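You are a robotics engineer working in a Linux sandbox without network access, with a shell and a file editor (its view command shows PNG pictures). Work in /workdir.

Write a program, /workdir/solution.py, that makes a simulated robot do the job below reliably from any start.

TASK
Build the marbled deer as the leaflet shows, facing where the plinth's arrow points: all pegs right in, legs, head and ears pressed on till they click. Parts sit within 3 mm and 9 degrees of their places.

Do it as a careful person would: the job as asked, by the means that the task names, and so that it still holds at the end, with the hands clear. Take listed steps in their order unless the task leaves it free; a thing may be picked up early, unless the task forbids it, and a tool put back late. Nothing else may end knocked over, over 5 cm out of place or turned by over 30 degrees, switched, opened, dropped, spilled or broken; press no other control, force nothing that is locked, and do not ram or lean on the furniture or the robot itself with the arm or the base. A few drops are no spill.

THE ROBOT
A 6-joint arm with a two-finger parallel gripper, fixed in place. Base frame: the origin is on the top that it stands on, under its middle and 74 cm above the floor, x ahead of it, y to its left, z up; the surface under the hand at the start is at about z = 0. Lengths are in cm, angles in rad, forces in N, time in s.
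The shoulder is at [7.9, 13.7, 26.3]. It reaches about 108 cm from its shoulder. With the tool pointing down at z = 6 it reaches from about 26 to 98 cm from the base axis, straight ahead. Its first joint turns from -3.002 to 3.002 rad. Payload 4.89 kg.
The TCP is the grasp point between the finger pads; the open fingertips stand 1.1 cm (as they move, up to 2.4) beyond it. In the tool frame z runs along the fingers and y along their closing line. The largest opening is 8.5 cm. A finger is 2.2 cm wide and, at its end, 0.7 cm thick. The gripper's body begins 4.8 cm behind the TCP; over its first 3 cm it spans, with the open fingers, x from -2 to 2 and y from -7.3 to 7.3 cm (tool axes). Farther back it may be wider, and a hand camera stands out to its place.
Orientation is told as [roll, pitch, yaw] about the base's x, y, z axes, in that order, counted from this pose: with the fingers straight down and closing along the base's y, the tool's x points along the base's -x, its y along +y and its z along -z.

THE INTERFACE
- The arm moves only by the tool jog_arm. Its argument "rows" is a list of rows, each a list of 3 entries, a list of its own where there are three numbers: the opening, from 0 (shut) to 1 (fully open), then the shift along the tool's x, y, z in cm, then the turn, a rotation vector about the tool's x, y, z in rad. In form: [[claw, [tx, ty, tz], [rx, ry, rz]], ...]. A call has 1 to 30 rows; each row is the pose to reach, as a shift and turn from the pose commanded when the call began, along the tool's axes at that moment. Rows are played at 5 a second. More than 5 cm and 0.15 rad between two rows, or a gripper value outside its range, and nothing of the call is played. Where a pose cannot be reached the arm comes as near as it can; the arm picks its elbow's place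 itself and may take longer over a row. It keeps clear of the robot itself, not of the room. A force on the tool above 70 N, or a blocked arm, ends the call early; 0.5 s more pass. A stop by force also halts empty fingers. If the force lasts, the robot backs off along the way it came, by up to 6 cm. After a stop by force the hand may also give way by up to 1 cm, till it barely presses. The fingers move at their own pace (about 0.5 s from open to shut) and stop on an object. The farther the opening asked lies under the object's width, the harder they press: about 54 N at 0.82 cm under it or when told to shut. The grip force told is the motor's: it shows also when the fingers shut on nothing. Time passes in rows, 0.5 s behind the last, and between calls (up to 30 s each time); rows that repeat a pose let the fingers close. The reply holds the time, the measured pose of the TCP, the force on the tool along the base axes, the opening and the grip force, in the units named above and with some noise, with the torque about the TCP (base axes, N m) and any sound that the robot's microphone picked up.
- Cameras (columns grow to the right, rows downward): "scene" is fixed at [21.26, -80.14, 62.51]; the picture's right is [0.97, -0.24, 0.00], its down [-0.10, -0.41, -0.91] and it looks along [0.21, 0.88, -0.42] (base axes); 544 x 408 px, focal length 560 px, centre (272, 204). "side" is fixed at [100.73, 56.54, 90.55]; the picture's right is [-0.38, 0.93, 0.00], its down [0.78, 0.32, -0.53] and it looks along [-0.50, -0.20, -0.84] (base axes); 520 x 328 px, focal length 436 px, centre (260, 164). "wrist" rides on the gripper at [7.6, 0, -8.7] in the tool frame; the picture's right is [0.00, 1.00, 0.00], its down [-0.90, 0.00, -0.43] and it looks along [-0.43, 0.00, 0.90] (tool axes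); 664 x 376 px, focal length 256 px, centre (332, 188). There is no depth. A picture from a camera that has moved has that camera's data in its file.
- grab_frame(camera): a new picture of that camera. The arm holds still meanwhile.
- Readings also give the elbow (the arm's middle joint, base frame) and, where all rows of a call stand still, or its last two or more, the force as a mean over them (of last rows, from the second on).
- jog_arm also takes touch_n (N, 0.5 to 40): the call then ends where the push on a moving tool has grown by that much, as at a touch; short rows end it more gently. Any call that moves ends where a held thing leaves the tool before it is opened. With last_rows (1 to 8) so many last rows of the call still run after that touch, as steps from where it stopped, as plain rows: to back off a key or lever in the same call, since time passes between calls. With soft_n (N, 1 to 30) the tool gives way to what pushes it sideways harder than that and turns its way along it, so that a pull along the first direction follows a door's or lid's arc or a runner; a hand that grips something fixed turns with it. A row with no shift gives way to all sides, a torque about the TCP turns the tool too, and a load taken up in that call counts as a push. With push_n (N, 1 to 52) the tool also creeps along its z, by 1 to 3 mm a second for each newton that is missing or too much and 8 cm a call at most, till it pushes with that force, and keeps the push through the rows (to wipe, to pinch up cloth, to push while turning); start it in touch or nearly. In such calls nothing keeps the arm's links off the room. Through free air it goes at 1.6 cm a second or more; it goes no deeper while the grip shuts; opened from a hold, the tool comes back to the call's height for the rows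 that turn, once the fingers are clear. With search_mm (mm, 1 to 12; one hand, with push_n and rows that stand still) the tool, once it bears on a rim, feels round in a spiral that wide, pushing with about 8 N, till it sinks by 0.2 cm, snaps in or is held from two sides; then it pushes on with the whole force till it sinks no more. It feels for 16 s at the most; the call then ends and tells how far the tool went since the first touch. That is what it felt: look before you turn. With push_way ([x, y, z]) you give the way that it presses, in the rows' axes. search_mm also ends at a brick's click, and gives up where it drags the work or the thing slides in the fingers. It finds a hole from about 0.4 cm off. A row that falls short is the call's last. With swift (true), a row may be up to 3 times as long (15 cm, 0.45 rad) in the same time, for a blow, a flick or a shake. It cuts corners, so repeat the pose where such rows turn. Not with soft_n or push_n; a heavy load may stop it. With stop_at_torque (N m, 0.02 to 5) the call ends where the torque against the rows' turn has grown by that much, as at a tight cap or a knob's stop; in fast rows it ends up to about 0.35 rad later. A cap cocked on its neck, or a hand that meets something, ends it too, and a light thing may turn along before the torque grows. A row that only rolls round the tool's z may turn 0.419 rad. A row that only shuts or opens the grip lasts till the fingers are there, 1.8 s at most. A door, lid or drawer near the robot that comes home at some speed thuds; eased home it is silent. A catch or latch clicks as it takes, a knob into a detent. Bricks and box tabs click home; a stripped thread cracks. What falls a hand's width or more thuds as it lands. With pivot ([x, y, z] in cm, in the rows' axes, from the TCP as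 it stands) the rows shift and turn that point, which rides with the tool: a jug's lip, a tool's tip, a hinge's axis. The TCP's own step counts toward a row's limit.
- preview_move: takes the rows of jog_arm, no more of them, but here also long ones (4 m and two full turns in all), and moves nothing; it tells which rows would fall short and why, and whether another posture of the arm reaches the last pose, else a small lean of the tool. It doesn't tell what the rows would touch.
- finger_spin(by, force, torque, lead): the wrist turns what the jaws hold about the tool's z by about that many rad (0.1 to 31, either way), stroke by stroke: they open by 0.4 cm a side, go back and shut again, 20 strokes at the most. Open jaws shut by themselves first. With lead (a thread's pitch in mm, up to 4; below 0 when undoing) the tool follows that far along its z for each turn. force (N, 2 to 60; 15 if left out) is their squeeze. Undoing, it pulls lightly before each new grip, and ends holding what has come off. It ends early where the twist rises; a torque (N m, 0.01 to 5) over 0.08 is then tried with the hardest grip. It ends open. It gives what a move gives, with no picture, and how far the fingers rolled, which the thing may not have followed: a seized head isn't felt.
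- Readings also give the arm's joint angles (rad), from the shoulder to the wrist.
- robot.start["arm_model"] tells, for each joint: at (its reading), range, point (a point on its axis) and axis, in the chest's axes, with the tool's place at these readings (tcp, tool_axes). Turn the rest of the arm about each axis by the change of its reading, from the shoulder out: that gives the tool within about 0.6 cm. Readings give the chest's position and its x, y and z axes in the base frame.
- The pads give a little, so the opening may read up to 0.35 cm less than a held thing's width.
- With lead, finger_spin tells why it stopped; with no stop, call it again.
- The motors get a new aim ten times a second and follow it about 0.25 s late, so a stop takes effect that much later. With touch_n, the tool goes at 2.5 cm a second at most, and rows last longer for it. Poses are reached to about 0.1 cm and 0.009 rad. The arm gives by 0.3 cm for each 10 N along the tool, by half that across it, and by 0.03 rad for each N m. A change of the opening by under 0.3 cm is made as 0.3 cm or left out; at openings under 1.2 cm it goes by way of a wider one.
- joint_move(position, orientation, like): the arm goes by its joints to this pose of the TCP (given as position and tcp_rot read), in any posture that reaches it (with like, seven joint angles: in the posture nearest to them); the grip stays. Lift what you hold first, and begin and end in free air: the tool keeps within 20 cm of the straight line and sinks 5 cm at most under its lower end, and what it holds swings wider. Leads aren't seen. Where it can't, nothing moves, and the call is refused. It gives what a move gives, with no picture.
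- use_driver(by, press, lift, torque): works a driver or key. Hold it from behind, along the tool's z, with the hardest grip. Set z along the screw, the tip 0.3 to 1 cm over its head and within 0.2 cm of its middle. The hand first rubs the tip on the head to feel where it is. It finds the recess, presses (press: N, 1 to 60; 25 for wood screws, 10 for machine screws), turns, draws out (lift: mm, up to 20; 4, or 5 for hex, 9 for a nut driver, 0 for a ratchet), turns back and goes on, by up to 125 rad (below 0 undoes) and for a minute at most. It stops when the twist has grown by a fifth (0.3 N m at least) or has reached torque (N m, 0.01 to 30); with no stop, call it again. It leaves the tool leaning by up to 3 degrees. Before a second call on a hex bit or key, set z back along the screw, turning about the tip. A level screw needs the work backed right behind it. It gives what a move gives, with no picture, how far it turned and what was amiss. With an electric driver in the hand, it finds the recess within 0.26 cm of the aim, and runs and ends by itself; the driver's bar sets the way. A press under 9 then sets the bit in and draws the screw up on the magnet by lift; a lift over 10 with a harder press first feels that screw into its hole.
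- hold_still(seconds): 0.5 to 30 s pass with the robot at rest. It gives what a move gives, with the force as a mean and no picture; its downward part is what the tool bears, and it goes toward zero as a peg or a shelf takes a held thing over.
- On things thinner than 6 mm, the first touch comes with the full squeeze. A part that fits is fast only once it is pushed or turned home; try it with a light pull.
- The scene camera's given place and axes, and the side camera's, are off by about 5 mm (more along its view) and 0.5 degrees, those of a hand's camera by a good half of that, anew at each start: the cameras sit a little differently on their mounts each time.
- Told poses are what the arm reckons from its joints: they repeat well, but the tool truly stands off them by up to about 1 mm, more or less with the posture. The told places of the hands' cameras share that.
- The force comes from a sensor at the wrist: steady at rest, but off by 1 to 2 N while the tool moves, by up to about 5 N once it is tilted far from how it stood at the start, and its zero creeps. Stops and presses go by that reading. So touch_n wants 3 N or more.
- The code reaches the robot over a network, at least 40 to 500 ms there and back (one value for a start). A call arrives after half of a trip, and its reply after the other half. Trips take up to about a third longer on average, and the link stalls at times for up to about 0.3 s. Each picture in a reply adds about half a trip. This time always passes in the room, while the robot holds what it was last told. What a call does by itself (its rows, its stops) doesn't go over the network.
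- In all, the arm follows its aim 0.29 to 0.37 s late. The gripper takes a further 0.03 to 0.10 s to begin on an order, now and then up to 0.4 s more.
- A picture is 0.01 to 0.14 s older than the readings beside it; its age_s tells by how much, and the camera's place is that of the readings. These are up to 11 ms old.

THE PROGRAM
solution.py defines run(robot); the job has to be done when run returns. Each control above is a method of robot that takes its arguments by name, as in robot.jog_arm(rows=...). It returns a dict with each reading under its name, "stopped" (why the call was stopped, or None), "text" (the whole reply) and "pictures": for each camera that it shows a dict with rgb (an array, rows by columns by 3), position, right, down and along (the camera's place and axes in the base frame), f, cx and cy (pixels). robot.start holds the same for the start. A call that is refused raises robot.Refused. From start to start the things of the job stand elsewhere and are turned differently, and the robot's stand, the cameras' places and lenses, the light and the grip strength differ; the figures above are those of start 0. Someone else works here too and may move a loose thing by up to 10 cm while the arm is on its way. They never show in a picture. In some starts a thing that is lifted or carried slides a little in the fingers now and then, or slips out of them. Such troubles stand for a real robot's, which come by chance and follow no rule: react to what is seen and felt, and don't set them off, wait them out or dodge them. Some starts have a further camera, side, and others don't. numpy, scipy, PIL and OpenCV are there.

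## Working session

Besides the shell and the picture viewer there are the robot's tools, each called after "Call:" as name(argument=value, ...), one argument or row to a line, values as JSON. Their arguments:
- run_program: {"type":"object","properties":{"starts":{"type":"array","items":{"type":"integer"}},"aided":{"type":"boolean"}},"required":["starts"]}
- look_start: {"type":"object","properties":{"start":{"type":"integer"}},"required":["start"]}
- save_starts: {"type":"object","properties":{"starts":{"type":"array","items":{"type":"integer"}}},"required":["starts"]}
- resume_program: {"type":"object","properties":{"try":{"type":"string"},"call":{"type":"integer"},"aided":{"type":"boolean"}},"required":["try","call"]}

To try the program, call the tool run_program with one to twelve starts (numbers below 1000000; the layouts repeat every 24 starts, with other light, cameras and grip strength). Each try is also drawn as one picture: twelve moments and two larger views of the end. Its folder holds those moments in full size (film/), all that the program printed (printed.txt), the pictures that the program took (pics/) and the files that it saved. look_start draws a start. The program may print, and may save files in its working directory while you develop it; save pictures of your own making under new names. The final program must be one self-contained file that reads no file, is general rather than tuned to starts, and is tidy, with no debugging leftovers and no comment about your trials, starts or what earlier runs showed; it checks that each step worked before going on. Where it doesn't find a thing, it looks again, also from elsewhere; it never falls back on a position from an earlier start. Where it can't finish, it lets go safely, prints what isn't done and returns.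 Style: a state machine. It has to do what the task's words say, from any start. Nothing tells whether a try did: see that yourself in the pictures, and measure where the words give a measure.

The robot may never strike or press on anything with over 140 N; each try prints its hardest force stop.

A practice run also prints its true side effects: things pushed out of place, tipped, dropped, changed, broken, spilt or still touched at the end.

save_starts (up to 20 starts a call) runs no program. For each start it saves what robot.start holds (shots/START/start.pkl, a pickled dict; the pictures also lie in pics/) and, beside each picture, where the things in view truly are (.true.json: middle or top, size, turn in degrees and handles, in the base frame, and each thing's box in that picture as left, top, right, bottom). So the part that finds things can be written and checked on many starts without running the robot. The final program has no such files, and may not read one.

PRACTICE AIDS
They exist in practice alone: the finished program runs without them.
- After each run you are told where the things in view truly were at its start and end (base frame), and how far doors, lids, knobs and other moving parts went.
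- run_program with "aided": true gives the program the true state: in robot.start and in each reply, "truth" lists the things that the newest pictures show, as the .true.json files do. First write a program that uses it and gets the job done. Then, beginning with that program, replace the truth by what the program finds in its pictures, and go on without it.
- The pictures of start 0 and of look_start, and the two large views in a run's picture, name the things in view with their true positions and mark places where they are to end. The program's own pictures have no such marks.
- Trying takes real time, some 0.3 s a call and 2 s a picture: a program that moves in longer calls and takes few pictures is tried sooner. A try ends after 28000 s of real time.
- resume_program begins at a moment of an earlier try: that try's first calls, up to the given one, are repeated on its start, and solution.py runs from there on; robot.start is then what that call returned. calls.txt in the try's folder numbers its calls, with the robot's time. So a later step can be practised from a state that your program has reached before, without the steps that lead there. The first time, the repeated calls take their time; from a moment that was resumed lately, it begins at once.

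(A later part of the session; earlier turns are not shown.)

```bash
cd /workdir; cat dev/src/j_table.py dev/src/f_hand.py
```

```text
# ---------------------------------------------------------------- what is known of the table

SEATS = {"plinth": np.eye(4)}
for _step in STEPS:
    SEATS[_step.name] = SEATS[_step.onto] @ _step.seat
KINDS = {"plinth": "plinth", **{step.name: step.kind for step in STEPS}}


class Thing:
    """A loose thing, where it was last seen, and how well it was made out there."""

    def __init__(self, kind, pose, score=1.0):
        self.kind, self.pose, self.score = kind, pose, score
        self.snags, self.stopovers, self.at_ease = 0, 0, False

    @property
    def shape(self):
        return SHAPES[self.kind]

    @property
    def place(self):
        return carry(self.pose, self.shape.middle)

    @property
    def lying(self):
        """Its pose, put right on the table if it is about there."""
        level = underside(self.kind, self.pose)
        return shifted(self.pose, -Z * level * (level < 0.25))

    @property
    def solids(self):
        return self.shape.moved(self.pose).solids


def family(kind):
    return kind.split()[-1]


class Table:
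    """The loose things, the fixtures, and the deer as far as it is built."""

    def __init__(self):
        self.things, self.walls, self.known_top = [], [], []
        self.plinth = self.leaflet = None
        self.built = {"plinth": np.eye(4)}

    def due(self):
        return [step for step in STEPS if step.name not in self.built]

    def wanted(self):
        """The kinds of the things that should be lying loose, each as often as it is there."""
        return ["block"] + [step.kind for step in self.due()]

    def like(self, kind):
        return [thing for thing in self.things if family(thing.kind) == family(kind)]

    def share(self, kind):
        return sum(family(other) == family(kind) for other in self.wanted())

    def missing(self, score):
        """The kinds of which too few have been made out that well."""
        return sorted({kind for kind in self.wanted() if sum(thing.score >= score for thing in self.like(kind)) < self.share(kind)})

    def add(self, thing):
        """Notes a thing; where that makes one too many of its kind, the least certain goes."""
        self.things.append(thing)
        self.known_top.append(thing.place)
        if len(self.like(thing.kind)) > self.share(thing.kind):
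            self.things.remove(min(self.like(thing.kind), key=lambda other: other.score))

    def is_uneven(self, place):
        return min(solid.gap(place * [1, 1, 0]) for solid in self.solids() if is_support(solid)) < 4

    def in_groove(self, thing):
        """Whether a thing reaches down into the block's groove, where little of it shows."""
        points = carry(thing.pose, SHAPES[thing.kind].points)
        return any((np.abs(carry(inverse(block.pose), points)) < (11.5, 1.2, 1.7)).all(1).any() for block in self.like("block"))

    def explaining(self, colour):
        """The known solids that account for a patch of that colour in a picture."""
        return [solid for solid in self.solids() if not is_support(solid) or solid.colour == colour]

    def ground(self, step):
        """Places all over the table round the plinth, within the arm's reach."""
        steps = np.arange(-56, 57, step)
        places = self.plinth[:3, 3] * [1, 1, 0] + np.stack(np.meshgrid(steps, steps, [0]), -1).reshape(-1, 3)
        x, y, _ = carry(inverse(self.leaflet.pose), places).T
        return places[(np.min([solid.gap(places + Z) for solid in self.walls + STAND], 0) > 1) & ((np.abs(x) > 21) | (y < -9.5))
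                      & (np.linalg.norm(places - self.plinth[:3, 3], axis=1) < 56) & (np.linalg.norm(places[:, :2] - BASE[:2], axis=1) < 102)]

    def deer(self, names=None):
        """The built parts, or those of them that are named, in the plinth's axes."""
        names = self.built if names is None else names
        return sum((SHAPES[KINDS[name]].moved(self.built[name]) for name in names), Shape())

    def seat(self, step):
        return self.plinth @ self.built[step.onto] @ step.seat

    def deer_solids(self, without=None):
        return self.deer([name for name in self.built if name != without]).moved(self.plinth).solids

    def surroundings(self, without=None):
        return self.walls + [solid for thing in self.things + [self.leaflet] if thing not in (without, None) for solid in thing.solids]

    def solids(self, without=None):
        return self.surroundings(without) + ([] if self.plinth is None else self.deer_solids())

    def growth(self, step=None):
        """The solids that the deer gains before that step, or in all."""
        steps = itertools.takewhile(lambda other: other is not step, self.due())
        return [solid for other in steps for solid in SHAPES[other.kind].moved(self.plinth @ SEATS[other.name]).solids]

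    def foreseen(self, step, without):
        """What will stand round a part when that step has come."""
        kinds = {"block", "leaflet"} | {other.kind for other in itertools.dropwhile(lambda other: other is not step, STEPS)}
        things = [thing for thing in self.things + [self.leaflet] if thing.kind in kinds and thing is not without]
        return self.walls + self.deer_solids() + self.growth(step) + [solid for thing in things for solid in thing.solids]

    def free_spots(self, without=None, count=2):
        """Roomy places within easy reach, on the part of the table where things have been seen to lie."""
        hull = cv2.convexHull(np.array(self.known_top, np.float32)[:, :2].copy())
        (left, near), (right, far) = hull.min((0, 1)), hull.max((0, 1))
        spots = np.array([(x, y, 0) for x in np.arange(left, right, 2) for y in np.arange(near, far, 2)
                          if cv2.pointPolygonTest(hull, (float(x), float(y)), True) > -3])
        solids = self.solids(without) + self.growth() + STAND
        room, tall = (np.min([solid.gap(spots + height * Z) for solid in solids], 0) for height in (2, 15))
        merit = np.minimum(room, 10) + 0.3 * np.minimum(tall, 22) - 0.4 * np.maximum(np.abs(np.linalg.norm(spots[:, :2] - BASE[:2], axis=1) - 60) - 12, 0)
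        chosen = []
        for i in np.argsort(-merit):
            if len(chosen) < count and room[i] > 4.5 and all(np.linalg.norm(spots[i] - other) > 10 for other in chosen):
                chosen.append(spots[i])
        return chosen


def viewpoints(place, distances, slants, mount):
    """Hand poses whose camera looks at a place, with the distance and the slant of each."""
    poses, notes = [], []
    for distance, slant, yaw in itertools.product(distances, slants, np.radians(np.arange(0, 360, 15))):
        R = turn(Z * yaw) @ HAND_DOWN @ turn(-Y * slant)
        poses.append(frame(place - R @ (mount[:3, 3] + distance * mount[:3, 2]), R))
        notes.append((distance, slant))
    return np.array(poses), *np.transpose(notes)


def hidden_share(eye, place, radius, screens):
    """How much of a ball round a place the screens hide from an eye."""
    points = place + radius * np.array([0 * X, X, -X, Y, -Y, Z])
    return np.mean(first_hit(screens, eye, points - eye) < 1)
# ---------------------------------------------------------------- driving the robot

class Trouble(Exception):
    """A step did not go as planned."""


class NoWay(Trouble):
    """The hand can't get to a pose; it has not moved."""


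def tool_pose(reading):
    return frame(reading["position"], Rotation.from_euler("xyz", reading["tcp_rot"]).as_matrix() @ HAND_DOWN)


def camera_pose(picture):
    u, _, v = np.linalg.svd(np.c_[picture["right"], picture["down"], picture["along"]])
    return frame(picture["position"], u @ v)


class Hand:
    """The robot's controls, in terms of hand poses in the base frame."""

    def __init__(self, robot):
        self.robot, self.reading = robot, robot.start
        self.pose = self.aim = tool_pose(robot.start)
        self.camera = Camera(inverse(self.pose) @ camera_pose(robot.start["pictures"]["wrist"]))
        self.fixed_cameras = [name for name in robot.start["pictures"] if name != "wrist"]
        self.opening = FULL_WIDTH
        self.clicks = 0

    @property
    def width(self):
        return float(np.clip(self.reading["width"], 0, FULL_WIDTH))

    @property
    def holds(self):
        return self.width > self.opening + 0.3

    def note(self, reading):
        self.reading, self.pose = reading, tool_pose(reading)
        heard = reading["text"].partition("heard:")[2]
        self.clicks += "snap" in heard or "click" in heard

    def play(self, poses, rest=0, **options):
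        """Goes through the poses and rests at the last; returns why it stopped early, or None."""
        poses = list(poses) + [poses[-1]] * rest
        while poses:
            rows, last = [], np.zeros(6)
            while poses and len(rows) < 30 and np.linalg.norm(last[3:]) < 1.5:
                goal = twist(self.aim, poses[0])
                n = int(np.ceil(max(np.linalg.norm(goal[:3] - last[:3]) / 4.8, np.linalg.norm(goal[3:] - last[3:]) / 0.145, 1e-6)))
                last = last + (goal - last) / n
                rows.append([self.opening / FULL_WIDTH, last[:3].tolist(), last[3:].tolist()])
                poses = poses[n == 1:]
            self.note(self.robot.jog_arm(rows=rows, **options))
            stopped = self.reading["stopped"] or ("out of reach" if "out of reach" in self.reading["text"] else None)
            if stopped and "on the row's line" in stopped:
                way = self.aim[:3, :3] @ unit(last[:3])
                self.aim = shifted(self.aim, way * ((self.pose - self.aim)[:3, 3] @ way))
            elif stopped or "push_n" in options:
                self.aim = self.pose
            else:
                self.aim = self.aim @ frame(last[:3], last[3:])
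            if stopped and "left the tool" in stopped:
                raise Trouble("the part slipped out of the fingers")
            if stopped:
                return stopped
        return None

    def reaches(self, poses):
        """Whether the robot says that it can go through the poses, as far as they lie within less than a full turn."""
        rows = [np.zeros(6)]
        for pose in poses:
            row = twist(self.aim, pose)
            other = row[3:] * (1 - 2 * np.pi / max(np.linalg.norm(row[3:]), 1e-9))
            row[3:] = min(row[3:].copy(), other, key=lambda vector: np.linalg.norm(vector - rows[-1][3:]))
            if np.linalg.norm(row[3:]) > 5:
                break
            rows.append(row)
        some = [rows[i] for i in np.linspace(len(rows) - 1, 0, min(len(rows), 30)).astype(int)[::-1]]
        try:
            return "fall short" not in self.robot.preview_move(rows=[[1, row[:3].tolist(), row[3:].tolist()] for row in some])["text"]
        except self.robot.Refused:
            return True

    def go(self, poses, **options):
        """A move through free air."""
        stopped = self.play(poses, **options)
        if stopped:
            raise Trouble(f"a move was cut short: {stopped}")
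        if apart(self.aim, self.pose)[0] > 0.3:
            self.aim = self.pose

    def move(self, T, pace=2.0):
        self.go(straight(self.aim, T, pace))

    def settle(self, T, pace=1.0):
        """Goes to T and takes out what the arm falls short of it."""
        self.move(T, pace)
        distance, angle = apart(self.pose, T)
        if distance > 0.08 or angle > 0.012:
            self.go([T @ inverse(self.pose) @ self.aim])

    def feel(self, shift, force, pace):
        """Moves straight by the shift until it meets that force; returns whether it did."""
        return self.play(straight(self.aim, shifted(self.aim, shift), pace), touch_n=force) is not None

    def touch_down(self, width):
        """Lowers the open fingers to the table, and lifts them by as much as they swing forward in closing to that width."""
        self.feel(-Z * (tip_height(self.pose, self.width) + 0.2), 3, 0.06)
        log("touched down", tip_height(self.pose, self.width))
        swing = tip_height(self.pose, self.width) - tip_height(self.pose, width)
        self.move(shifted(self.aim, Z * (self.pose[2, 3] - self.aim[2, 3] + swing + 0.03)))

    def push(self, way, force, rows, **options):
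        """Presses along a way with that force."""
        self.play([self.aim], rest=rows, push_n=force, push_way=(way @ self.aim[:3, :3]).tolist(), **options)

    def rest(self):
        """The force on the tool as it stands still."""
        self.play([self.aim], rest=2)
        return np.array(self.reading.get("mean force", self.reading["force"]))

    def set_opening(self, width, gently=False):
        width = float(np.clip(width, 0, FULL_WIDTH))
        if gently:
            steps = np.linspace(self.opening, width, int(abs(width - self.opening) / 0.35) + 2)[1:]
            self.note(self.robot.jog_arm(rows=[[w / FULL_WIDTH, [0, 0, 0], [0, 0, 0]] for w in steps[-28:]]))
        self.opening = width
        self.play([self.aim], rest=1)

    def look(self):
        picture = self.robot.grab_frame(camera="wrist")["pictures"]["wrist"]
        self.pose = camera_pose(picture) @ inverse(self.camera.told)
        view = View(picture, self.pose, self.camera, [solid.moved(self.pose) for solid in finger_screens(self.width)])
        view.bare = view.moved(inverse(self.pose))
        return view

    def look_from(self, name):
        picture = self.robot.grab_frame(camera=name)["pictures"][name]
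        return View(picture, camera_pose(picture), Camera(np.eye(4)), arm_screens(self.pose))
```

```bash
cd /workdir; awk -F'[][]' '$2>=1 && $2<=200' runs/033_start170/log.txt | head -90 | cut -c1-230; cat dev/src/e_arm.py | sed -n 130,266p
```

```text
[5] pads 0.84 [ 0.157  0.182 -0.117 -0.002  0.001  0.002]
[15] disc [ 5.  54.   1.2] 2.504
[28] plinth 0.66 [ 5.48  54.935 -0.079] leaflet 0.909 3.184
[36] leaflet 0.796 4.688 wall 0.454 [16.38 -0.05]
[50] camera [ 0.164  0.175 -0.075 -0.001  0.001  0.001] plinth 0.945 [ 5.545 55.004  0.008] arrow 1.0
[50] spot wood [ 4. 78.  2.] [('block', 0.86, 1.0), ('block', 0.54, 1.0)]
[50] spot pink [26. 45.  4.] [('body', 0.86, 1.0), ('body', 0.85, 1.0)]
[54] spot pink [ 6. 28.  4.] [('head', 0.94, -1.0), ('head', 0.94, -1.0)]
[54] spot teal [ 1. 41.  1.] [('collar', 0.94, 1.0), ('collar', 0.9, -1.0)]
[54] spot gold [ 0. 79.  4.] [('antler', 0.78, 1.0), ('antler', 0.62, 1.0)]
[61] spot gold [ 3. 84.  4.] [('antler', 0.76, 1.0), ('antler', 0.76, 1.0)]
[61] spot blue [12. 39.  2.] [('leg', 0.88, -0.1), ('leg', 0.58, -0.1)]
[61] spot blue [18. 50.  2.] [('leg', 0.9, 1.0), ('leg', 0.83, 1.0)]
[61] spot blue [ 3. 78.  2.] [('right ear', 0.75, 0.1), ('right ear', 0.74, 0.1)]
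[61] spot blue [22. 68.  3.] [('arm', 0.83, 1.0), ('arm', 0.82, 1.0)]
[61] spot blue [ 2. 97.  2.] [('arm', 0.88, 1.0), ('arm', 0.69, 1.0)]
[61] spot blue [ 3. 90.  2.] [('left ear', 0.78, 0.1), ('left ear', 0.78, 0.1)]
[68] spot blue [31. 24.  1.] [('right ear', 0.12, -0.0), ('left ear', 0.12, 0.0)]
[68] spot white [18. 58.  2.] [('muzzle', 0.77, 1.0), ('muzzle', 0.76, -1.0)]
[71] spot white [-15.  80.   2.] [('tail', 0.89, 1.0), ('tail', 0.86, -1.0)]
[84] camera [ 0.175  0.113 -0.026 -0.003  0.    -0.   ] plinth 0.926 [ 5.542 55.014  0.011] arrow 1.0
[84] at ease right ear inf False
[84] ===== right ear EARLY 389
[91] inspect right ear 0.706 [0.17 0.98 0.07 0.99] [('right ear', 0.6, 0.6)]
[95] inspect right ear 0.675 [0.17 0.98 0.07 0.99] [('right ear', 0.57, 0.7)]
[99] inspect right ear 0.638 [0.17 0.98 0.07 0.98] [('right ear', 0.52, 0.7)]
[104] inspect right ear 0.66 [0.18 0.98 0.08 0.99] [('right ear', 0.53, 0.7)]
[104]    next to block 0.959 2069.0 [ 0.01  0.   -0.02 -0.   -0.    0.  ]
[104]    next to antler 0.907 646.0 [ 0.02 -0.01 -0.08 -0.01  0.    0.05]
[104]    next to antler 0.829 522.0 [ 0.04 -0.02 -0.05 -0.01 -0.    0.  ]
[104] at ease right ear inf False
[109] grasp 4.9 width 5.165 line [-0.6  0.   0.8] along [-0.2 -1.  -0.1] lean 0.001
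[110] before grip 0.899 29.0 [-0.048  0.008  0.016]
[114] gripped -0.015
[116] in hand 0.743 0.748 0.004 [-0.   -0.01 -0.    0.01  0.   -0.01] [ 0.   -0.01 -0.01  0.01  0.01 -0.  ]
[121] in hand 0.946 0.949 -0.011 [-0.   -0.    0.    0.    0.01 -0.01] [-0.   -0.    0.02  0.    0.04 -0.01]
[132] inspect right ear 0.911 [0.19 0.98 0.09 0.62] [('left ear', 0.68, -0.2)]
[132]    next to block 0.99 441.0 [-0.01  0.08 -0.02  0.   -0.   -0.  ]
[132]    next to arm 0.974 308.0 [-0.01  0.02  0.01 -0.   -0.    0.  ]
[132] at ease right ear 3.329 True
[132] at ease left ear inf False
[132] ===== left ear EARLY 591
[140] inspect left ear 0.851 [-0.17  0.98  0.09  0.61] [('right ear', 0.64, -0.2)]
[140]    next to block 0.881 380.0 [-0.01 -0.09  0.07 -0.    0.    0.  ]
[140]    next to antler 0.766 323.0 [-0.03  0.02  0.1   0.01  0.01  0.01]
[140]    next to arm 0.955 301.0 [-0.01 -0.06  0.03 -0.    0.    0.  ]
[140] at ease left ear inf False
[142] nudge [ -8.999 -10.725  -0.   ] 0.3 0.3
[155] inspect right ear 0.635 [0.07 0.98 0.17 0.34] [('right ear', 0.51, -0.3)]
[158] inspect right ear 0.658 [0.1  0.97 0.2  0.31] [('right ear', 0.65, -0.2)]
[162] inspect right ear 0.628 [-0.1   0.98 -0.2   0.76] [('right ear', 0.62, 0.2)]
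[166] inspect right ear 0.64 [-0.1   0.97 -0.2   0.74] [('right ear', 0.59, 0.2)]
[166]    next to block 0.899 1377.0 [ 0.03 -0.07 -0.04  0.    0.   -0.  ]
[166]    next to antler 0.824 530.0 [ 0.02 -0.06  0.    0.   -0.    0.01]
[166]    next to antler 0.771 455.0 [-0.    0.04 -0.1  -0.   -0.01 -0.02]
[166] at ease right ear 4.435 True
[166] ===== left leg  766
[173] inspect leg 0.91 [-0.   -0.    1.   -0.03] [('leg', 0.7, 1.0)]
[173]    next to body 0.812 457.0 [-0.01 -0.04  0.09  0.01  0.   -0.01]
[173]    next to muzzle 0.946 148.0 [-0.01  0.02  0.01 -0.   -0.   -0.01]
[175] grasp 0.0 width 4.047 line [0. 1. 0.] along [ 0.  0. -1.] lean 0.0
[176] before grip 0.954 172.0 [ 0.02  -0.002 -0.007]
[181] gripped -0.157
[183] in hand 0.984 0.982 -0.001 [ 0.   -0.    0.01 -0.    0.   -0.01] [-0.02 -0.    0.04 -0.    0.01 -0.01]
[189] in hand 0.966 0.977 0.007 [-0.   -0.01  0.01  0.    0.    0.  ] [-0.04 -0.01  0.05  0.    0.    0.  ]
[189] deer 0.943 586.0 [ 0.001 -0.017  0.01   0.     0.001  0.001]
[192] in hand 0.979 0.986 0.008 [-0.    0.    0.02 -0.    0.   -0.01] [-0.03  0.    0.05 -0.    0.01 -0.01]
[192] deer 0.953 868.0 [ 0.007 -0.019  0.012  0.001  0.002  0.001]
[197] touch 4 0.037 [-0.304 -0.839  0.51 ]
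[198] push 20 0.017
[199] push 30 0.007
[200]    !  ['heard: snap']
[200] push 38 -0.113
    valid = ((q >= JOINT_LOW) & (q <= JOINT_HIGH)).all(1)
    T, p = links(np.nan_to_num(q))
    hand = np.array([(0, 0, 0, 5.0), (0, 0, -7, 6.5), (8.1, 0, -9.7, 2.5), (0, 0, -13, 4.4), (0, 0, -19, 4.4)])
    centres = np.concatenate([placed_balls(T, hand), p[:, 4:]], 1)
    radii = np.r_[hand[:, 3], 5.5, 5.5]
    foot = np.broadcast_to(BASE, p[:, 0].shape)
    gaps = [segment_gap(centres, p[:, 0], p[:, 1]) - radii - 8.0, segment_gap(centres, foot * [1, 1, 0.3], foot) - radii - 9.0,
            segment_gap(centres[:, :5], p[:, 2], p[:, 3]) - radii[:5] - 5.5]
    return np.where(valid, np.concatenate(gaps, 1).min(1), -99.0)


def clearance(poses, balls, solids, level=0.0):
    """For hand poses: the least gap to the solids and to that level, with the arm's gaps counted 1.5 cm short."""
    poses = np.asarray(poses).reshape(-1, 4, 4)
    q = joints(poses)
    gap = np.minimum(posture_margin(q), 4.0)
    some = np.flatnonzero(gap > -50)
    if len(some):
        p = links(q[some])[1]
        chain = np.concatenate([np.linspace(p[:, a], p[:, b], n, axis=1) for a, b, n in ((0, 1, 6), (2, 3, 8), (3, 4, 3), (4, 5, 3))], 1)
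        chain = np.concatenate([chain, 1.4 * p[:, 5:] - 0.4 * p[:, 4:5], 1.3 * p[:, 3:4] - 0.3 * p[:, 4:5]], 1)
        radii = np.r_[[8.0] * 6, [6.0] * 8, [5.6] * 6, 4.6, 5.0] + 1.5
        gap[some] = np.min([gap[some], ball_gaps(chain[:, 2:], radii[2:], solids + STAND),
                            ball_gaps(placed_balls(poses[some], balls), balls[:, 3], solids + STAND, level)], 0)
    return gap


def straight(A, B, length=2.0, angle=0.1):
    """Poses on the straight way from A to B, without A."""
    d = twist(A, B)
    n = int(np.ceil(max(np.linalg.norm(d[:3]) / length, np.linalg.norm(d[3:]) / angle, 1e-6)))
    return [A @ frame(d[:3] * k / n, d[3:] * k / n) for k in range(1, n + 1)]


def by_joints(A, B):
    """Poses on the way from A to B on which the joints turn evenly and the height changes evenly."""
    qa, qb = joints(A), joints(B)
    n = int(max(apart(A, B)[0] / 2.5, np.abs(qb - qa).max() / 0.08)) + 1
    poses = links(np.linspace(qa, qb, n + 1)[1:])[0]
    poses[:, :3, 3] = np.linspace(polar(A[:3, 3]), polar(B[:3, 3]), n + 1)[1:]
    radius, bearing = poses[:, 0, 3].copy(), poses[:, 1, 3].copy()
    poses[:, 0, 3], poses[:, 1, 3] = BASE[0] + radius * np.cos(bearing), radius * np.sin(bearing)
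    return list(poses)


def polar(p):
    return np.array([np.hypot(p[0] - BASE[0], p[1]), np.arctan2(p[1], p[0] - BASE[0]), p[2]])


def inward(place):
    """The level direction in which a place comes nearer to the middle of the arm's reach."""
    return unit((BASE - place) * [1, 1, 0]) * np.sign(polar(place)[0] - 55)


def lean(poses):
    return np.arccos(np.clip(-poses[..., 2, 2], -1, 1))


def upright(T, height):
    """The hand pointing straight down over T, at that height, with its roll kept."""
    z = T[:3, 2]
    axis = np.cross(z, -Z)
    R = turn(axis / max(np.linalg.norm(axis), 1e-9) * np.arccos(np.clip(-z[2], -1, 1))) @ T[:3, :3]
    return frame((T[0, 3], T[1, 3], height), R)


def climb(T, height, balls, solids):
    """Short steps from T up toward that height and toward upright, each to where the arm has the most room."""
    shifts = np.array(list(itertools.product((0, -1, 1), repeat=3))) * [1.2, 1.2, 2]
    turns, poses = turn(0.1 * np.r_[[0 * Z], BOX_FACES]), [T]
    for _ in range(60):
        near = np.array([frame(poses[-1][:3, 3] + shift, R @ poses[-1][:3, :3]) for R in turns for shift in shifts])
        gaps, places = clearance(near, balls, solids), near[:, :3, 3]
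        worth = (np.minimum(gaps, 3) + 0.3 * np.minimum(places[:, 2], height) - 0.15 * np.linalg.norm((places - T[:3, 3])[:, :2], axis=1)
                 - 2.5 * lean(near) - 3 * ramp(np.nan_to_num(joints(near))[:, 2], 0.8, 0.2) - 0.02 * np.sign(np.arange(len(near))))
        best = np.argmax(np.where(gaps > np.clip(gaps[0] - 0.05, -50, 1.5), worth, -np.inf))
        if best == 0:
            break
        poses.append(near[best])
    return poses


def detours(T, count, chance):
    """Poses near T that a way may lead through: some above it, and some at random."""
    radius, _, height = polar(T[:3, 3])
    easing = inward(T[:3, 3]) * abs(np.clip(radius, 45, 70) - radius)
    poses = [T @ frame(-Z * back) for back in (3, 7)] + [shifted(T, Z * up) for up in (2, 5, 9, 14, 20, 28)]
    poses += [shifted(upright(T, height + up), easing * share) for up in (5, 12, 22, 34) for share in (0.4, 1)]
    poses += [frame(BASE, Z * swing) @ shifted(T, Z * up - BASE) for swing in (-0.8, -0.3, 0.3, 0.8) for up in (0, 4)] * (count > 0)
    for _ in range(count):
        shift = chance.uniform([-1, -1, -0.2], [1, 1, 1.6]) * chance.choice([6, 12, 22])
        start = T if chance.random() < 0.5 else upright(T, height)
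        poses.append(frame(T[:3, 3] + shift, turn(chance.normal(0, 1, 3) * [0.15, 0.15, 0.7]) @ start[:3, :3]))
    return poses


def route(A, B, balls, solids, floor=0.0):
    """Poses that lead from A to B clear of everything and, away from the ends, above floor; or None."""
    end_gaps, ends = clearance([A, B], balls, solids), np.array([A[:3, 3], B[:3, 3]])

    def free(poses):
        places = np.array(poses)[:, None, :3, 3]
        needed = np.minimum((end_gaps - 0.2 + 0.25 * np.linalg.norm(places - ends, axis=2)).min(1), margin)
        lowest = np.minimum((ends[:, 2] - 4 + np.linalg.norm((places - ends)[..., :2], axis=2)).min(1), floor)
        return (places[:, 0, 2] >= lowest) & (clearance(poses, balls, solids) >= needed)

    def leg(P, Q):
        distance, angle = apart(P, Q)
        poses = straight(P, Q) if angle < 0.6 and distance < 15 else by_joints(P, Q)
        smooth = (np.abs(np.diff(joints(np.array([P] + poses)), axis=0)) < 0.5).all()
        return poses if smooth and free(poses).all() else None

    if end_gaps.min() < -50:
        return None
    chance = np.random.default_rng(0)
    for count, margin in ((0, 2.0), (25, 1.5)):
        nodes = detours(A, count, chance) + detours(B, count, chance)
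        nodes = np.array([A, B] + list(itertools.compress(nodes, free(nodes))))
        q, places = joints(nodes), nodes[:, :3, 3]
        lengths = 2 + np.linalg.norm(places[:, None] - places, axis=2) + 8 * np.linalg.norm(q[:, None] - q, axis=2)
        legs = {}
        while len(legs) < 350:
            before = dijkstra(lengths, indices=1, return_predecessors=True)[1]
            if before[0] < 0:
                break
            poses, here = [], 0
            while here != 1:
                key = here, before[here]
                if key not in legs:
                    legs[key] = leg(nodes[here], nodes[before[here]])
                if legs[key] is None:
                    lengths[key] = lengths[key[::-1]] = 0
                    break
                poses, here = poses + legs[key], before[here]
            else:
                return poses
    return None
```

```bash
cd /workdir; ls runs/033_start170 | grep -v '^s[0-9]\|^k[0-9]' | head; ls runs/033_start170 | grep '^s0[0-2]' | head -40; ls runs/033_start170 | grep '^k0[0-9]' | head -40;  awk -F'[][]' '$2>=480 && $2<=640' runs/033_start170/log.txt | head -70 | cut -c1-200
```

```text
calls.log
calls.txt
film
film.png
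log.txt
pics
printed.txt
replies.pkl
solution.py
s0050_calib.jpg
s0084_calib.jpg
s0104_inspect.jpg
s0110_pregrasp.jpg
s0116_inhand.jpg
s0121_inhand.jpg
s0132_inspect.jpg
s0140_inspect.jpg
s0166_inspect.jpg
s0173_inspect.jpg
s0176_pregrasp.jpg
s0183_inhand.jpg
s0189_inhand.jpg
s0189_seat.jpg
s0192_inhand.jpg
s0192_seat.jpg
s0207_check.jpg
s0213_inspect.jpg
s0217_pregrasp.jpg
s0225_inhand.jpg
s0232_inhand.jpg
s0232_seat.jpg
s0235_inhand.jpg
s0235_seat.jpg
s0255_check.jpg
s0265_inspect.jpg
s0269_pregrasp.jpg
s0276_inhand.jpg
s0283_inhand.jpg
s0283_seat.jpg
s0287_inhand.jpg
s0287_seat.jpg
s0298_check.jpg
k0084_left_leg.pkl
k0132_left_leg.pkl
k0166_left_leg.pkl
k0207_right_leg.pkl
k0255_body.pkl
k0298_left_arm.pkl
k0334_right_arm.pkl
k0371_tail.pkl
k0411_tail.pkl
k0468_collar.pkl
k0510_head.pkl
k0564_left_ear.pkl
k0595_left_ear.pkl
k0626_left_ear.pkl
k0632_left_ear.pkl
k0638_left_ear.pkl
k0644_left_ear.pkl
k0650_left_ear.pkl
k0656_left_ear.pkl
k0662_left_ear.pkl
k0668_left_ear.pkl
k0674_left_ear.pkl
k0680_left_ear.pkl
k0686_left_ear.pkl
k0692_left_ear.pkl
k0698_left_ear.pkl
k0704_left_ear.pkl
k0710_left_ear.pkl
k0716_left_ear.pkl
k0722_left_ear.pkl
k0728_left_ear.pkl
k0734_left_ear.pkl
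k0740_left_ear.pkl
k0746_left_ear.pkl
k0752_left_ear.pkl
k0758_left_ear.pkl
k0764_left_ear.pkl
k0770_left_ear.pkl
k0776_left_ear.pkl
k0782_left_ear.pkl
[481] touched down -0.026
[484] gripped 0.01
[486] in hand 0.878 0.88 0.0 [ 0.    0.01 -0.    0.   -0.01  0.  ] [ 0.01  0.01 -0.02  0.   -0.    0.  ]
[493] in hand 0.837 0.837 -0.002 [ 0.    0.01 -0.01  0.   -0.01  0.01] [ 0.02  0.01 -0.03  0.   -0.    0.01]
[493] deer 0.91 917.0 [ 0.009  0.021  0.039  0.003 -0.003 -0.002]
[497] in hand 0.909 0.911 0.003 [ 0.    0.01 -0.    0.   -0.01 -0.  ] [ 0.    0.01 -0.01  0.   -0.01 -0.  ]
[497] deer 0.904 1361.0 [ 0.002  0.021  0.069  0.004 -0.003 -0.003]
[503] touch 4 -0.063 [-1.186 -0.031  3.662]
[510] CHECK collar 0.975 246.0 [ 0.028 -0.002 -0.031  0.008 -0.003 -0.003] deer 0.888
[510] ===== head  1265
[516] inspect head 0.908 [ 0.    0.    1.   -0.02] [('head', 0.87, 1.0)]
[519] inspect head 0.901 [ 0.    0.    1.   -0.03] [('head', 0.84, 1.0)]
[521] grasp 0.1 width 5.82 line [0. 1. 0.] along [ 0.2  0.  -1. ] lean 0.175
[522] before grip 0.941 377.0 [-0.001  0.01   0.01 ]
[527] gripped -0.19
[529] in hand 0.874 0.875 -0.001 [ 0.03 -0.02  0.02  0.    0.   -0.  ] [ 0.03 -0.02  0.02  0.    0.   -0.  ]
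[536] in hand 0.686 0.923 0.224 [0.02 0.   0.04 0.03 0.01 0.01] [-0.02  0.01  0.2   0.03  0.04  0.01]
[536] SLID
[536] deer 0.918 943.0 [ 0.002 -0.002  0.044  0.001 -0.003  0.   ]
[540] in hand 0.92 0.917 -0.003 [-0.    0.    0.01  0.    0.   -0.  ] [-0.    0.    0.01  0.    0.   -0.  ]
[540] deer 0.912 1398.0 [-0.001 -0.004  0.05   0.001 -0.003 -0.001]
[545] touch 4 1.195 [ 0.067 -0.534  1.228]
[548] touch 7 1.105 [ 0.187 -0.859  2.367]
[551] touch 10 0.525 [ 1.097 -0.913  0.741]
[554] touch 13 0.556 [ 1.319 -0.777  0.6  ]
[556] push 20 0.385
[557]    !  ['heard: snap']
[557] push 30 -0.015
[564] CHECK head 0.926 705.0 [ 0.053  0.014 -0.001  0.     0.002  0.009] deer 0.94
[564] ===== left ear  1382
[564] TROUBLE choose the left ear is not in sight
[583] round deer 0.919 0.04 0.007
[583] CHECK right ear 0.117 151.0 [ 0.003 -0.002 -0.008  0.    -0.    -0.   ] deer 0.92
[583] NOT ON right ear
[583] CHECK left ear 0.217 151.0 [ 0.01   0.029 -0.017  0.001 -0.001  0.   ] deer 0.92
[583] NOT ON left ear
[583] CHECK tail 0.907 85.0 [-0.092 -0.003 -0.143 -0.045 -0.004  0.056] deer 0.921
[583] CHECK right arm 0.965 209.0 [-0.084  0.094 -0.102 -0.003  0.063  0.02 ] deer 0.926
[583] CHECK left arm 0.971 209.0 [-0.053 -0.046 -0.112  0.006  0.052 -0.012] deer 0.922
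[595] TROUBLE choose the left ear is not in sight
[614] round deer 0.92 0.031 0.007
[614] CHECK right ear 0.124 151.0 [ 0.005 -0.003 -0.015  0.001 -0.     0.002] deer 0.923
[614] NOT ON right ear
[614] CHECK left ear 0.312 107.0 [ 0.029  0.089  1.218  0.071 -0.128  0.03 ] deer 0.924
[614] NOT ON left ear
[614] CHECK tail 0.967 85.0 [-0.078  0.008 -0.147 -0.028 -0.01   0.041] deer 0.924
[614] CHECK right arm 0.959 209.0 [-0.102  0.078 -0.105 -0.009  0.066 -0.011] deer 0.925
[614] CHECK left arm 0.969 210.0 [-0.056 -0.047 -0.111  0.003  0.054 -0.025] deer 0.926
[632] inspect right ear 0.959 [0.19 0.98 0.09 0.63] [('left ear', 0.69, -0.2)]
[632]    next to block 0.983 441.0 [-0.07  0.06 -0.03  0.    0.   -0.  ]
[638] inspect right ear 0.961 [0.19 0.98 0.09 0.61] [('left ear', 0.71, -0.2)]
[638]    next to block 0.981 363.0 [-0.    0.01  0.01  0.    0.    0.  ]
```

View /workdir/runs/033_start170/s0166_inspect.jpg

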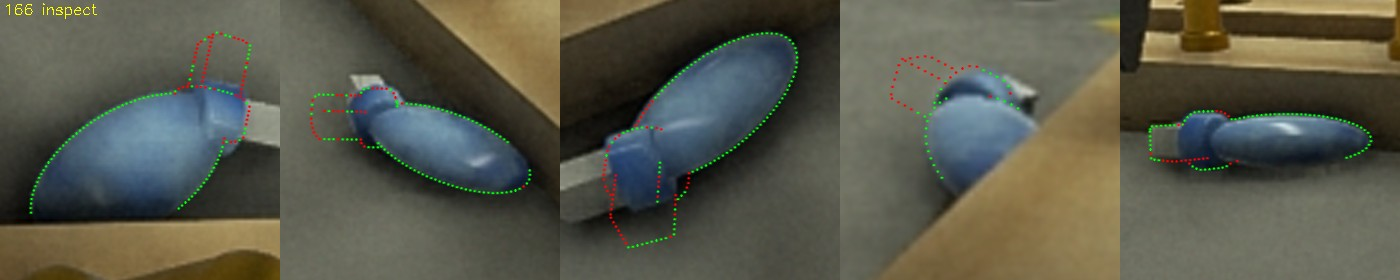

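View /workdir/runs/033_start170/s0140_inspect.jpg

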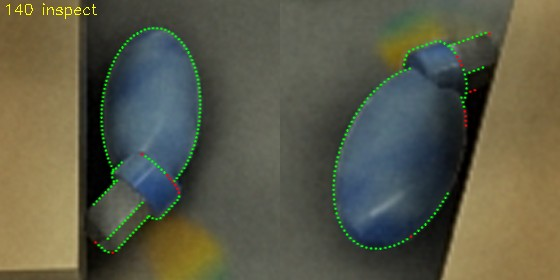

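```bash
cd /workdir; cat dev/src/h_recognise.py | sed -n 1,232p; cat dev/lib.py
```

```text
# ---------------------------------------------------------------- recognising parts

MAIN_COLOUR = {kind: shape.solids[0].colour for kind, shape in SHAPES.items()}
LYING = np.array([1.0, 1.0, 0.25, 0.1, 0.1, 0.5])
STANDING = np.array([1.0, 1.0, 0.12, 0.006, 0.006, 0.5])
ANYHOW = np.array([1.0, 1.0, 1.0, 0.4, 0.4, 0.5])


def levelled(down):
    """The least turn that makes this direction point down."""
    axis = np.cross(down, -Z)
    size = np.linalg.norm(axis)
    return turn((axis / size if size > 1e-6 else X) * np.arctan2(size, -down[2]))


def spread_directions(n):
    z = 1 - (2 * np.arange(n) + 1) / n
    angle = np.arange(n) * np.pi * (3 - np.sqrt(5))
    return np.c_[np.sqrt(1 - z * z) * np.cos(angle), np.sqrt(1 - z * z) * np.sin(angle), z]


DOWNS = np.r_[[-Z], spread_directions(1500)]
BETWEEN = np.arccos(np.clip(DOWNS @ DOWNS.T, -1, 1))


def underside(kind, T):
    """The height of a thing's lowest point."""
    return T[2, 3] + (HULLS[kind].points @ T[2, :3]).min()


def on_table(kind, R, level=0.0):
    """The pose in which a part so turned rests on the table, with its middle over the origin."""
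    middle = R @ SHAPES[kind].middle
    return frame((-middle[0], -middle[1], level - (HULLS[kind].points @ R[2]).min()), R)


@lru_cache(None)
def settling(kind):
    """Which of DOWNS, in a part's axes, point down when it is at rest; and into which of those rests it topples from each."""
    shape = HULLS[kind]
    bulk = [np.prod(np.ptp(solid.points, axis=0)) for solid in shape.solids]
    height = ((shape.points - np.average([solid.middle for solid in shape.solids], 0, bulk)) @ DOWNS.T).max(0)
    ends = np.where(BETWEEN < 0.16, height, np.inf).argmin(1)
    for _ in range(6):
        ends = ends[ends]
    found = [] if "ear" in kind or kind == "antler" else [0]
    for end in sorted(set(ends), key=lambda end: height[end]):
        found += [end] * all(BETWEEN[end, other] > 0.4 for other in found)
    return found, BETWEEN[np.ix_(ends, found)].argmin(1)


@lru_cache(None)
def resting_poses(kind):
    """The poses in which a part can lie or stand on the table, upright first if it can stand."""
    return [on_table(kind, levelled(down)) for down in DOWNS[[0] if kind in ("plinth", "block") else settling(kind)[0]]]


def paint(shape, T, view, corner, size, scale=1.0):
    """A picture of the shape's colours (numbered by PAINTS, 0 for none) in a window of the view."""
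    image = np.zeros(size[::-1], np.uint8)
    C = inverse(view.pose) @ T
    eye = inverse(C)[:3, 3]
    layers = [(np.linalg.norm(s.middle - eye), s.points[::1 + len(s.points) // 200 * 2], s.colour) for s in shape.solids]
    layers += [(0, m.points, m.colour) for m in shape.marks if unit(eye - m.points.mean(0)) @ m.normal > 0.3]
    for _, points, colour in sorted(layers, key=lambda layer: -layer[0]):
        hull = cv2.convexHull(((view.pixels(carry(C, points)) - corner) * scale * 16).clip(-1e6, 1e6).astype(np.int32))
        cv2.fillConvexPoly(image, hull, PAINTS.index(colour), cv2.LINE_8, 4)
    return image


PAINTS = ["none", "blue", "pink", "teal", "gold", "wood", "white", "black", "hole", "gap"]


def is_support(solid):
    """Whether it is the plinth's disc or a part of the block, on which a part may come to lie."""
    return solid.colour in ("wood", "black") and 6 < solid.radius < 13


def grain(image, faint):
    """The strength and direction of a picture's edges, as two layers that match where edges run alike."""
    image = cv2.GaussianBlur(image, (0, 0), 0.7).reshape(image.shape[:2] + (-1,))
    dy, dx = np.gradient(image, axis=(0, 1))
    layers = np.dstack([(dx * dx - dy * dy).sum(-1), (2 * dx * dy).sum(-1)])
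    return layers / ((dx * dx + dy * dy).sum(-1, keepdims=True) + faint ** 2)


def painted_grain(image):
    return grain(np.dstack([image > 0, image > PAINTS.index("white")]).astype(np.float32), 0.2)


class Patch:
    """A square of a view round a place, with how much each pixel speaks for each paint."""

    def __init__(self, view, place, radius, screens):
        self.view, eye = view, view.pose[:3, 3]
        depth = max((place - eye) @ view.pose[:3, 2], 3.0)
        half = radius * view.f * np.linalg.norm(place - eye) / depth ** 2
        self.scale = min(1.0, 40 / half)
        self.corner = view.project(place) - half
        self.size = (int(2 * half * self.scale) + 1,) * 2
        pixels = self.corner + np.stack(np.meshgrid(*map(np.arange, self.size)), -1) / self.scale
        rgb = view.sample(pixels)
        rays = unit(view.rays(pixels.reshape(-1, 2)))
        hit = first_hit([s for s in screens if not is_support(s)] + view.screens, eye, rays, 0.1).reshape(self.size)
        self.open = view.inside(pixels) & (hit > np.linalg.norm(place - eye))
        self.free = view.inside(pixels) & np.isinf(hit)
        plain = self.free & (likeness(rgb, "white") > 0.5)
        ground = np.median(rgb[plain].mean(-1)) if plain.sum() > 20 else 1.0
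        light = rgb.mean(-1) / ground
        self.like = {colour: likeness(rgb, colour) for colour in PAINTS[1:6]}
        coloured = np.max(list(self.like.values()), 0)
        self.like["white"] = likeness(rgb, "white") * (0.35 + 0.65 * ramp(light, 1.02, 1.22))
        self.like["black"] = ramp(light, 0.75, 0.45) * (1 - coloured)
        self.like["hole"] = ramp(rgb[..., 1] / ground, 0.7, 0.4)
        self.like["gap"] = 1 - self.like["teal"] / 2
        self.votes = np.array([0 * light] + [(self.like[colour] - 0.4) * self.open for colour in PAINTS[1:]], np.float32)
        self.grain = cv2.GaussianBlur(grain((rgb @ CONTRAST / ground).astype(np.float32), 0.025) * self.open[..., None], (0, 0), 0.8)

    def paint(self, shape, T):
        return paint(shape, T, self.view, self.corner, self.size, self.scale)

    def slide(self, shape, T):
        """Slides the shape across the view to where its colours fit best."""
        image = self.paint(shape, T)
        rows, columns = np.nonzero(image)
        if len(rows) < 6:
            return T
        top, left = max(rows.min() - 2, 0), max(columns.min() - 2, 0)
        image = image[top:rows.max() + 3, left:columns.max() + 3]
        total = sum(cv2.matchTemplate(self.votes[k], (image == k).astype(np.float32), cv2.TM_CCORR) for k in np.unique(image) if k)
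        column, row = cv2.minMaxLoc(total + cv2.matchTemplate(self.grain, painted_grain(image), cv2.TM_CCORR))[3]
        middle = carry(T, shape.middle)
        moved = self.view.on_level(self.view.project(middle) + np.array([column - left, row - top]) / self.scale, middle[2])
        return shifted(T, moved - middle)

    def gain(self, shape, T):
        image = self.paint(shape, T)
        lines = painted_grain(image)
        return np.take_along_axis(self.votes, image[None].astype(int), 0).sum() + (self.grain * lines).sum() - 0.25 * (lines ** 2).sum()

    def agreement(self, shape, T):
        """How well the shape's colours are there, and nothing of its main colour is left over round it."""
        image = self.paint(shape, T)
        inside = (image > 0) & self.open
        found = np.take_along_axis(self.votes, image[None].astype(int), 0)[0][inside] + 0.4
        width = max(3, int(0.25 * np.sqrt((image > 0).sum())))
        grow = [cv2.dilate(image, np.ones((2 * n + 1,) * 2, np.uint8)) > 0 for n in (1, width)]
        left = ramp(self.like[shape.solids[0].colour], 0.4, 1.0)[grow[1] & ~grow[0] & self.free].sum()
        return found.sum(), len(found) + left, inside.sum() / max((image > 0).sum(), 1)


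Match = namedtuple("Match", "kind pose score")


def judge(kind, result, patches):
    agreed, area, shown = np.transpose([patch.agreement(SHAPES[kind], result.pose) for patch in patches])
    return Match(kind, result.pose, result.score * np.sqrt(agreed.sum() / max(area.sum(), 1)) * ramp(shown.sum(), 0.2, 0.8))


def refine(kind, T, views, screens, windows=NEAR):
    """Fits a loose thing; one that is about to rest on the table is held to that."""
    shape = SHAPES[kind]
    if abs(underside(kind, T)) > 0.3:
        return fit(shape, T, views, ANYHOW, windows, screens)
    if T[2, 2] > 0.99 and abs(T[2, 3]) < 0.3:
        return fit(shape, T, views, STANDING, windows, screens, prior=frame((T[0, 3], T[1, 3], 0), Z * heading(T[:3, 0])))
    return fit(shape, T, views, LYING, windows, screens)


def best_patches(place, radius, views, screens, count):
    """Patches round a place from the views that show it best, each from another side."""
    ball = place + 0.4 * radius * np.array([0 * X, X, -X, Y, -Y, Z])
    sights = np.array([place - view.pose[:3, 3] for view in views])
    worth = np.array([view.shows(ball, [s for s in screens if not is_support(s)]).mean() ** 2 for view in views]) / np.linalg.norm(sights, axis=1)
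    patches = []
    while len(patches) < count and worth.max() > 0:
        patches.append(Patch(views[worth.argmax()], place, radius, screens))
        worth = worth * ramp(unit(sights) @ unit(sights[worth.argmax()]), 0.995, 0.9)
    return patches


def crossing(eyes, points):
    """The point nearest to the lines from the eyes through the points."""
    across = [np.eye(3) - np.outer(way, way) for way in unit(np.subtract(points, eyes))]
    return np.linalg.solve(sum(across) + 1e-3 * np.eye(3), sum(a @ p for a, p in zip(across, points)) + 1e-3 * points[0])


def tumbled(kind):
    """Poses of a thing that is raised off the table and turned anyhow."""
    return [on_table(kind, levelled(down), 1.0) for down in spread_directions(40)]


def raised(kind):
    return [on_table(kind, np.eye(3), 1.0)] + [shifted(rest, Z * 1.6) for rest in resting_poses(kind)[:3]]


def guesses(kind, place, patches, rests):
    """Poses of a thing near a place, with how well they fit the patches."""
    shape = SHAPES[kind]
    for rest, angle in itertools.product(rests(kind), np.radians(np.arange(0, 360, 3 if kind == "block" else 20 if rests is tumbled else 15))):
        T = patches[0].slide(shape, frame(place * [1, 1, 0], Z * angle) @ rest)
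        if rests is not resting_poses:
            middles = [carry(other, shape.middle) for other in (T, patches[1].slide(shape, T))]
            T = shifted(T, crossing([patch.view.pose[:3, 3] for patch in patches[:2]], middles) - middles[0])
        if underside(kind, T) > -0.5:
            yield sum(patch.gain(shape, T) for patch in patches) * (1.1 if T[2, 2] > 0.99 else 1), kind, T


def merit(match):
    """A match's score, with a little more for standing upright, as things mostly do."""
    return match.score + 0.05 * (match.pose[2, 2] > 0.99)


def differ(one, other):
    return one.kind != other.kind or apart(one.pose, other.pose)[1] > 0.5


def recognise(kinds, place, views, screens, rests=resting_poses, tries=10, most_views=3, hints=()):
    """The things and poses that best explain what the views show at a place, best first."""
    patches = best_patches(place, max(SHAPES[kind].radius for kind in kinds) + 2.0, views, screens, most_views)
    if len(patches) < 2:
        return []
    views, chosen = [patch.view for patch in patches], [(hint.kind, hint.pose) for hint in hints]
    for gain, kind, T in sorted((g for kind in kinds for g in guesses(kind, place, patches, rests)), key=lambda guess: -guess[0]):
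        alike = [other for name, other in chosen[len(hints):] if name == kind]
        if len(alike) < tries and len(chosen) < 2 * tries and all(apart(T, other)[1] > 0.45 for other in alike):
            chosen.append((kind, T))
    rough, windows = [], WIDE if kinds == ["block"] else (4, 3, 2, 1.5)
    for match in sorted((judge(kind, refine(kind, T, views, screens, windows), patches) for kind, T in chosen), key=merit, reverse=True):
        if len(rough) < 4 and sum(not differ(match, other) for other in rough) < 2:
            rough.append(match)
    return sorted((judge(m.kind, refine(m.kind, m.pose, views, screens, (3,) + FINE), patches) for m in rough), key=merit, reverse=True)
import glob,pickle,sys,os,inspect,time
import types
for f in ['head']+sorted(os.path.basename(x)[:-3] for x in glob.glob('/workdir/dev/src/?_*.py')):
    p=f'/workdir/dev/src/{f}.py'; exec(compile(open(p).read(),p,'exec'))
np.set_printoptions(precision=3,suppress=True,linewidth=170)
def grid(ims,n):
    h=max(i.shape[0] for i in ims);w=max(i.shape[1] for i in ims);r=(len(ims)+n-1)//n
    o=np.zeros((r*h,n*w,3),np.uint8)
    for k,i in enumerate(ims): o[k//n*h:k//n*h+i.shape[0],k%n*w:k%n*w+i.shape[1]]=i
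    return o
def draw(view,shape,T,screens=(),size=300,label='',half=None):
    e=outline(shape,T,view,screens,1.5); o,w=find_edges(view,e,1.)
    P=view.project(carry(T,shape.points)); P=np.clip(P,0,view.size); c=(P.min(0)+P.max(0))/2; h=half or max(np.ptp(P,axis=0).max()/2+8,20); k=size/(2*h)
    M=np.array([[-k,0,size/2+k*c[0]],[0,-k,size/2+k*c[1]]])
    im=cv2.warpAffine(np.clip(view.rgb*view.grey,0,255).astype(np.uint8)[:,:,::-1].copy(),M,(size,size),flags=cv2.INTER_CUBIC)
    for p,oo,ww in zip(e.pixels@M[:,:2].T+M[:,2],o,w):
        col=(0,255,0) if abs(oo)<.7 and ww>.15 else (0,0,255)
        cv2.circle(im,tuple((p*8).round().astype(int)),5,col,-1,cv2.LINE_AA,3)
    cv2.putText(im,label,(3,12),0,.42,(0,255,255),1)
    return im
exec(compile(open('/workdir/dev/devkit.py').read(),'/workdir/dev/devkit.py','exec'))
def log(*a): print(*[round(float(x),3) if isinstance(x,(float,np.floating)) else x for x in a])
def replies(run):
    d=glob.glob(f'/workdir/runs/{run}*')[0]; out=[]
    with open(d+'/replies.pkl','rb') as f:
        while True:
            try: out.append(pickle.load(f))
            except EOFError: break
    return d,out
thaw=lambda p:_thaw(pickle.load(open(p,'rb')),{})
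class Replay:
    """Plays back a run's replies from call n on."""
    class Refused(Exception): pass
    def __init__(s,run,n=0):
        s.d,R=replies(run); s.R={r[0]:r for r in R}; s.n=n; _STATE['n']=n
        s.start=s.full(min(s.R)) if min(s.R)==0 else None
    def full(s,n):
        r=dict(s.R[n][3]); k=n-min(s.R)
        r['pictures']={c:dict(p,rgb=cv2.imdecode(p['rgb'],1)) for c,p in r['pictures'].items()}
        return r
    def __getattr__(s,name):
        def call(**kw):
            s.n+=1; _STATE['n']=s.n
            if s.n not in s.R or s.R[s.n][1]!=name: raise EOFError(f'replay diverges at {s.n}: {name}')
            return s.full(s.n)
        return call
def resumed(run,label):
    d=glob.glob(f'/workdir/runs/{run}*')[0]; f=sorted(glob.glob(f'{d}/k*{label}*.pkl'))[0]
    b=thaw(f); b.hand.robot=Replay(run,int(os.path.basename(f)[1:5])); return b
os.makedirs('/tmp/rp',exist_ok=True); os.chdir('/tmp/rp')
import json
def shot_truth(s):
    tr={}
    for f in glob.glob(f'/workdir/shots/{s}/pics/*.true.json'):
        for t in json.load(open(f))['things']: tr[t['name']+str(t['centre'])]=t
    return list(tr.values())
def run_views(run):
    """all pictures of a run as (n, camera name, View), and the truth"""
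    rp=Replay(run); hand=Hand(rp); out=[]; tr={}; reading=rp.start
    for n in sorted(rp.R):
        r=rp.full(n)
        for t in r.get('truth',[]): tr[t['name']+str(np.round(t['centre']))]=t
        if 'position' in r: reading=r
        for c,p in r['pictures'].items():
            if c=='wrist':
                H=camera_pose(p)@inverse(hand.camera.told); v=View(p,H,hand.camera,[s.moved(H) for s in finger_screens(min(reading['width'],8.5))]+arm_screens(H)[:-1])
            else: v=View(p,camera_pose(p),Camera(np.eye(4)),arm_screens(tool_pose(reading)))
            v.hand=tool_pose(reading); out.append((n,c,v))
    return out,list(tr.values())
def bgr(v): return np.clip(v.rgb*v.grey,0,255).astype(np.uint8)[:,:,::-1].copy()
def survey_data(run,upto=100):
    """wrist views (calibrated), kept scout, truth"""
    d=glob.glob(f'/workdir/runs/{run}*')[0]; b=thaw(sorted(glob.glob(d+'/k*survey*.pkl'))[0]); rp=Replay(run); V=[]; w=8.5
    for n in sorted(rp.R):
        if n>upto: break
        r=rp.R[n][3]; w=min(r.get('width',w),8.5)
        if 'wrist' in r['pictures'] and n>6:
            p=rp.full(n)['pictures']['wrist']; H=camera_pose(p)@inverse(b.hand.camera.told)
            v=View(p,H,b.hand.camera,[s.moved(H) for s in finger_screens(w)]+arm_screens(H)[:-1]); v.n=n; V.append(v)
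    return V,b,pickle.load(open(d+'/truth.pkl','rb'))
def crop(v,place,r,size=200):
    c=v.project(np.array(place,float)); h=r*v.f/((place-v.pose[:3,3])@v.pose[:3,2]); k=size/(2*h)
    return cv2.warpAffine(bgr(v),np.array([[-k,0,size/2+k*c[0]],[0,-k,size/2+k*c[1]]]),(size,size),flags=cv2.INTER_CUBIC)
def views_of(run,b,a,z):
    rp=Replay(run); V=[]; w=8.5
    for n in sorted(rp.R):
        r=rp.R[n][3]; w=min(r.get('width',w),8.5)
        if a<=n<=z and 'wrist' in r['pictures']:
            p=rp.full(n)['pictures']['wrist']; H=camera_pose(p)@inverse(b.hand.camera.told)
            v=View(p,H,b.hand.camera,[s.moved(H) for s in finger_screens(w)]+arm_screens(H)[:-1]); v.n=n; V.append(v)
    return V
```

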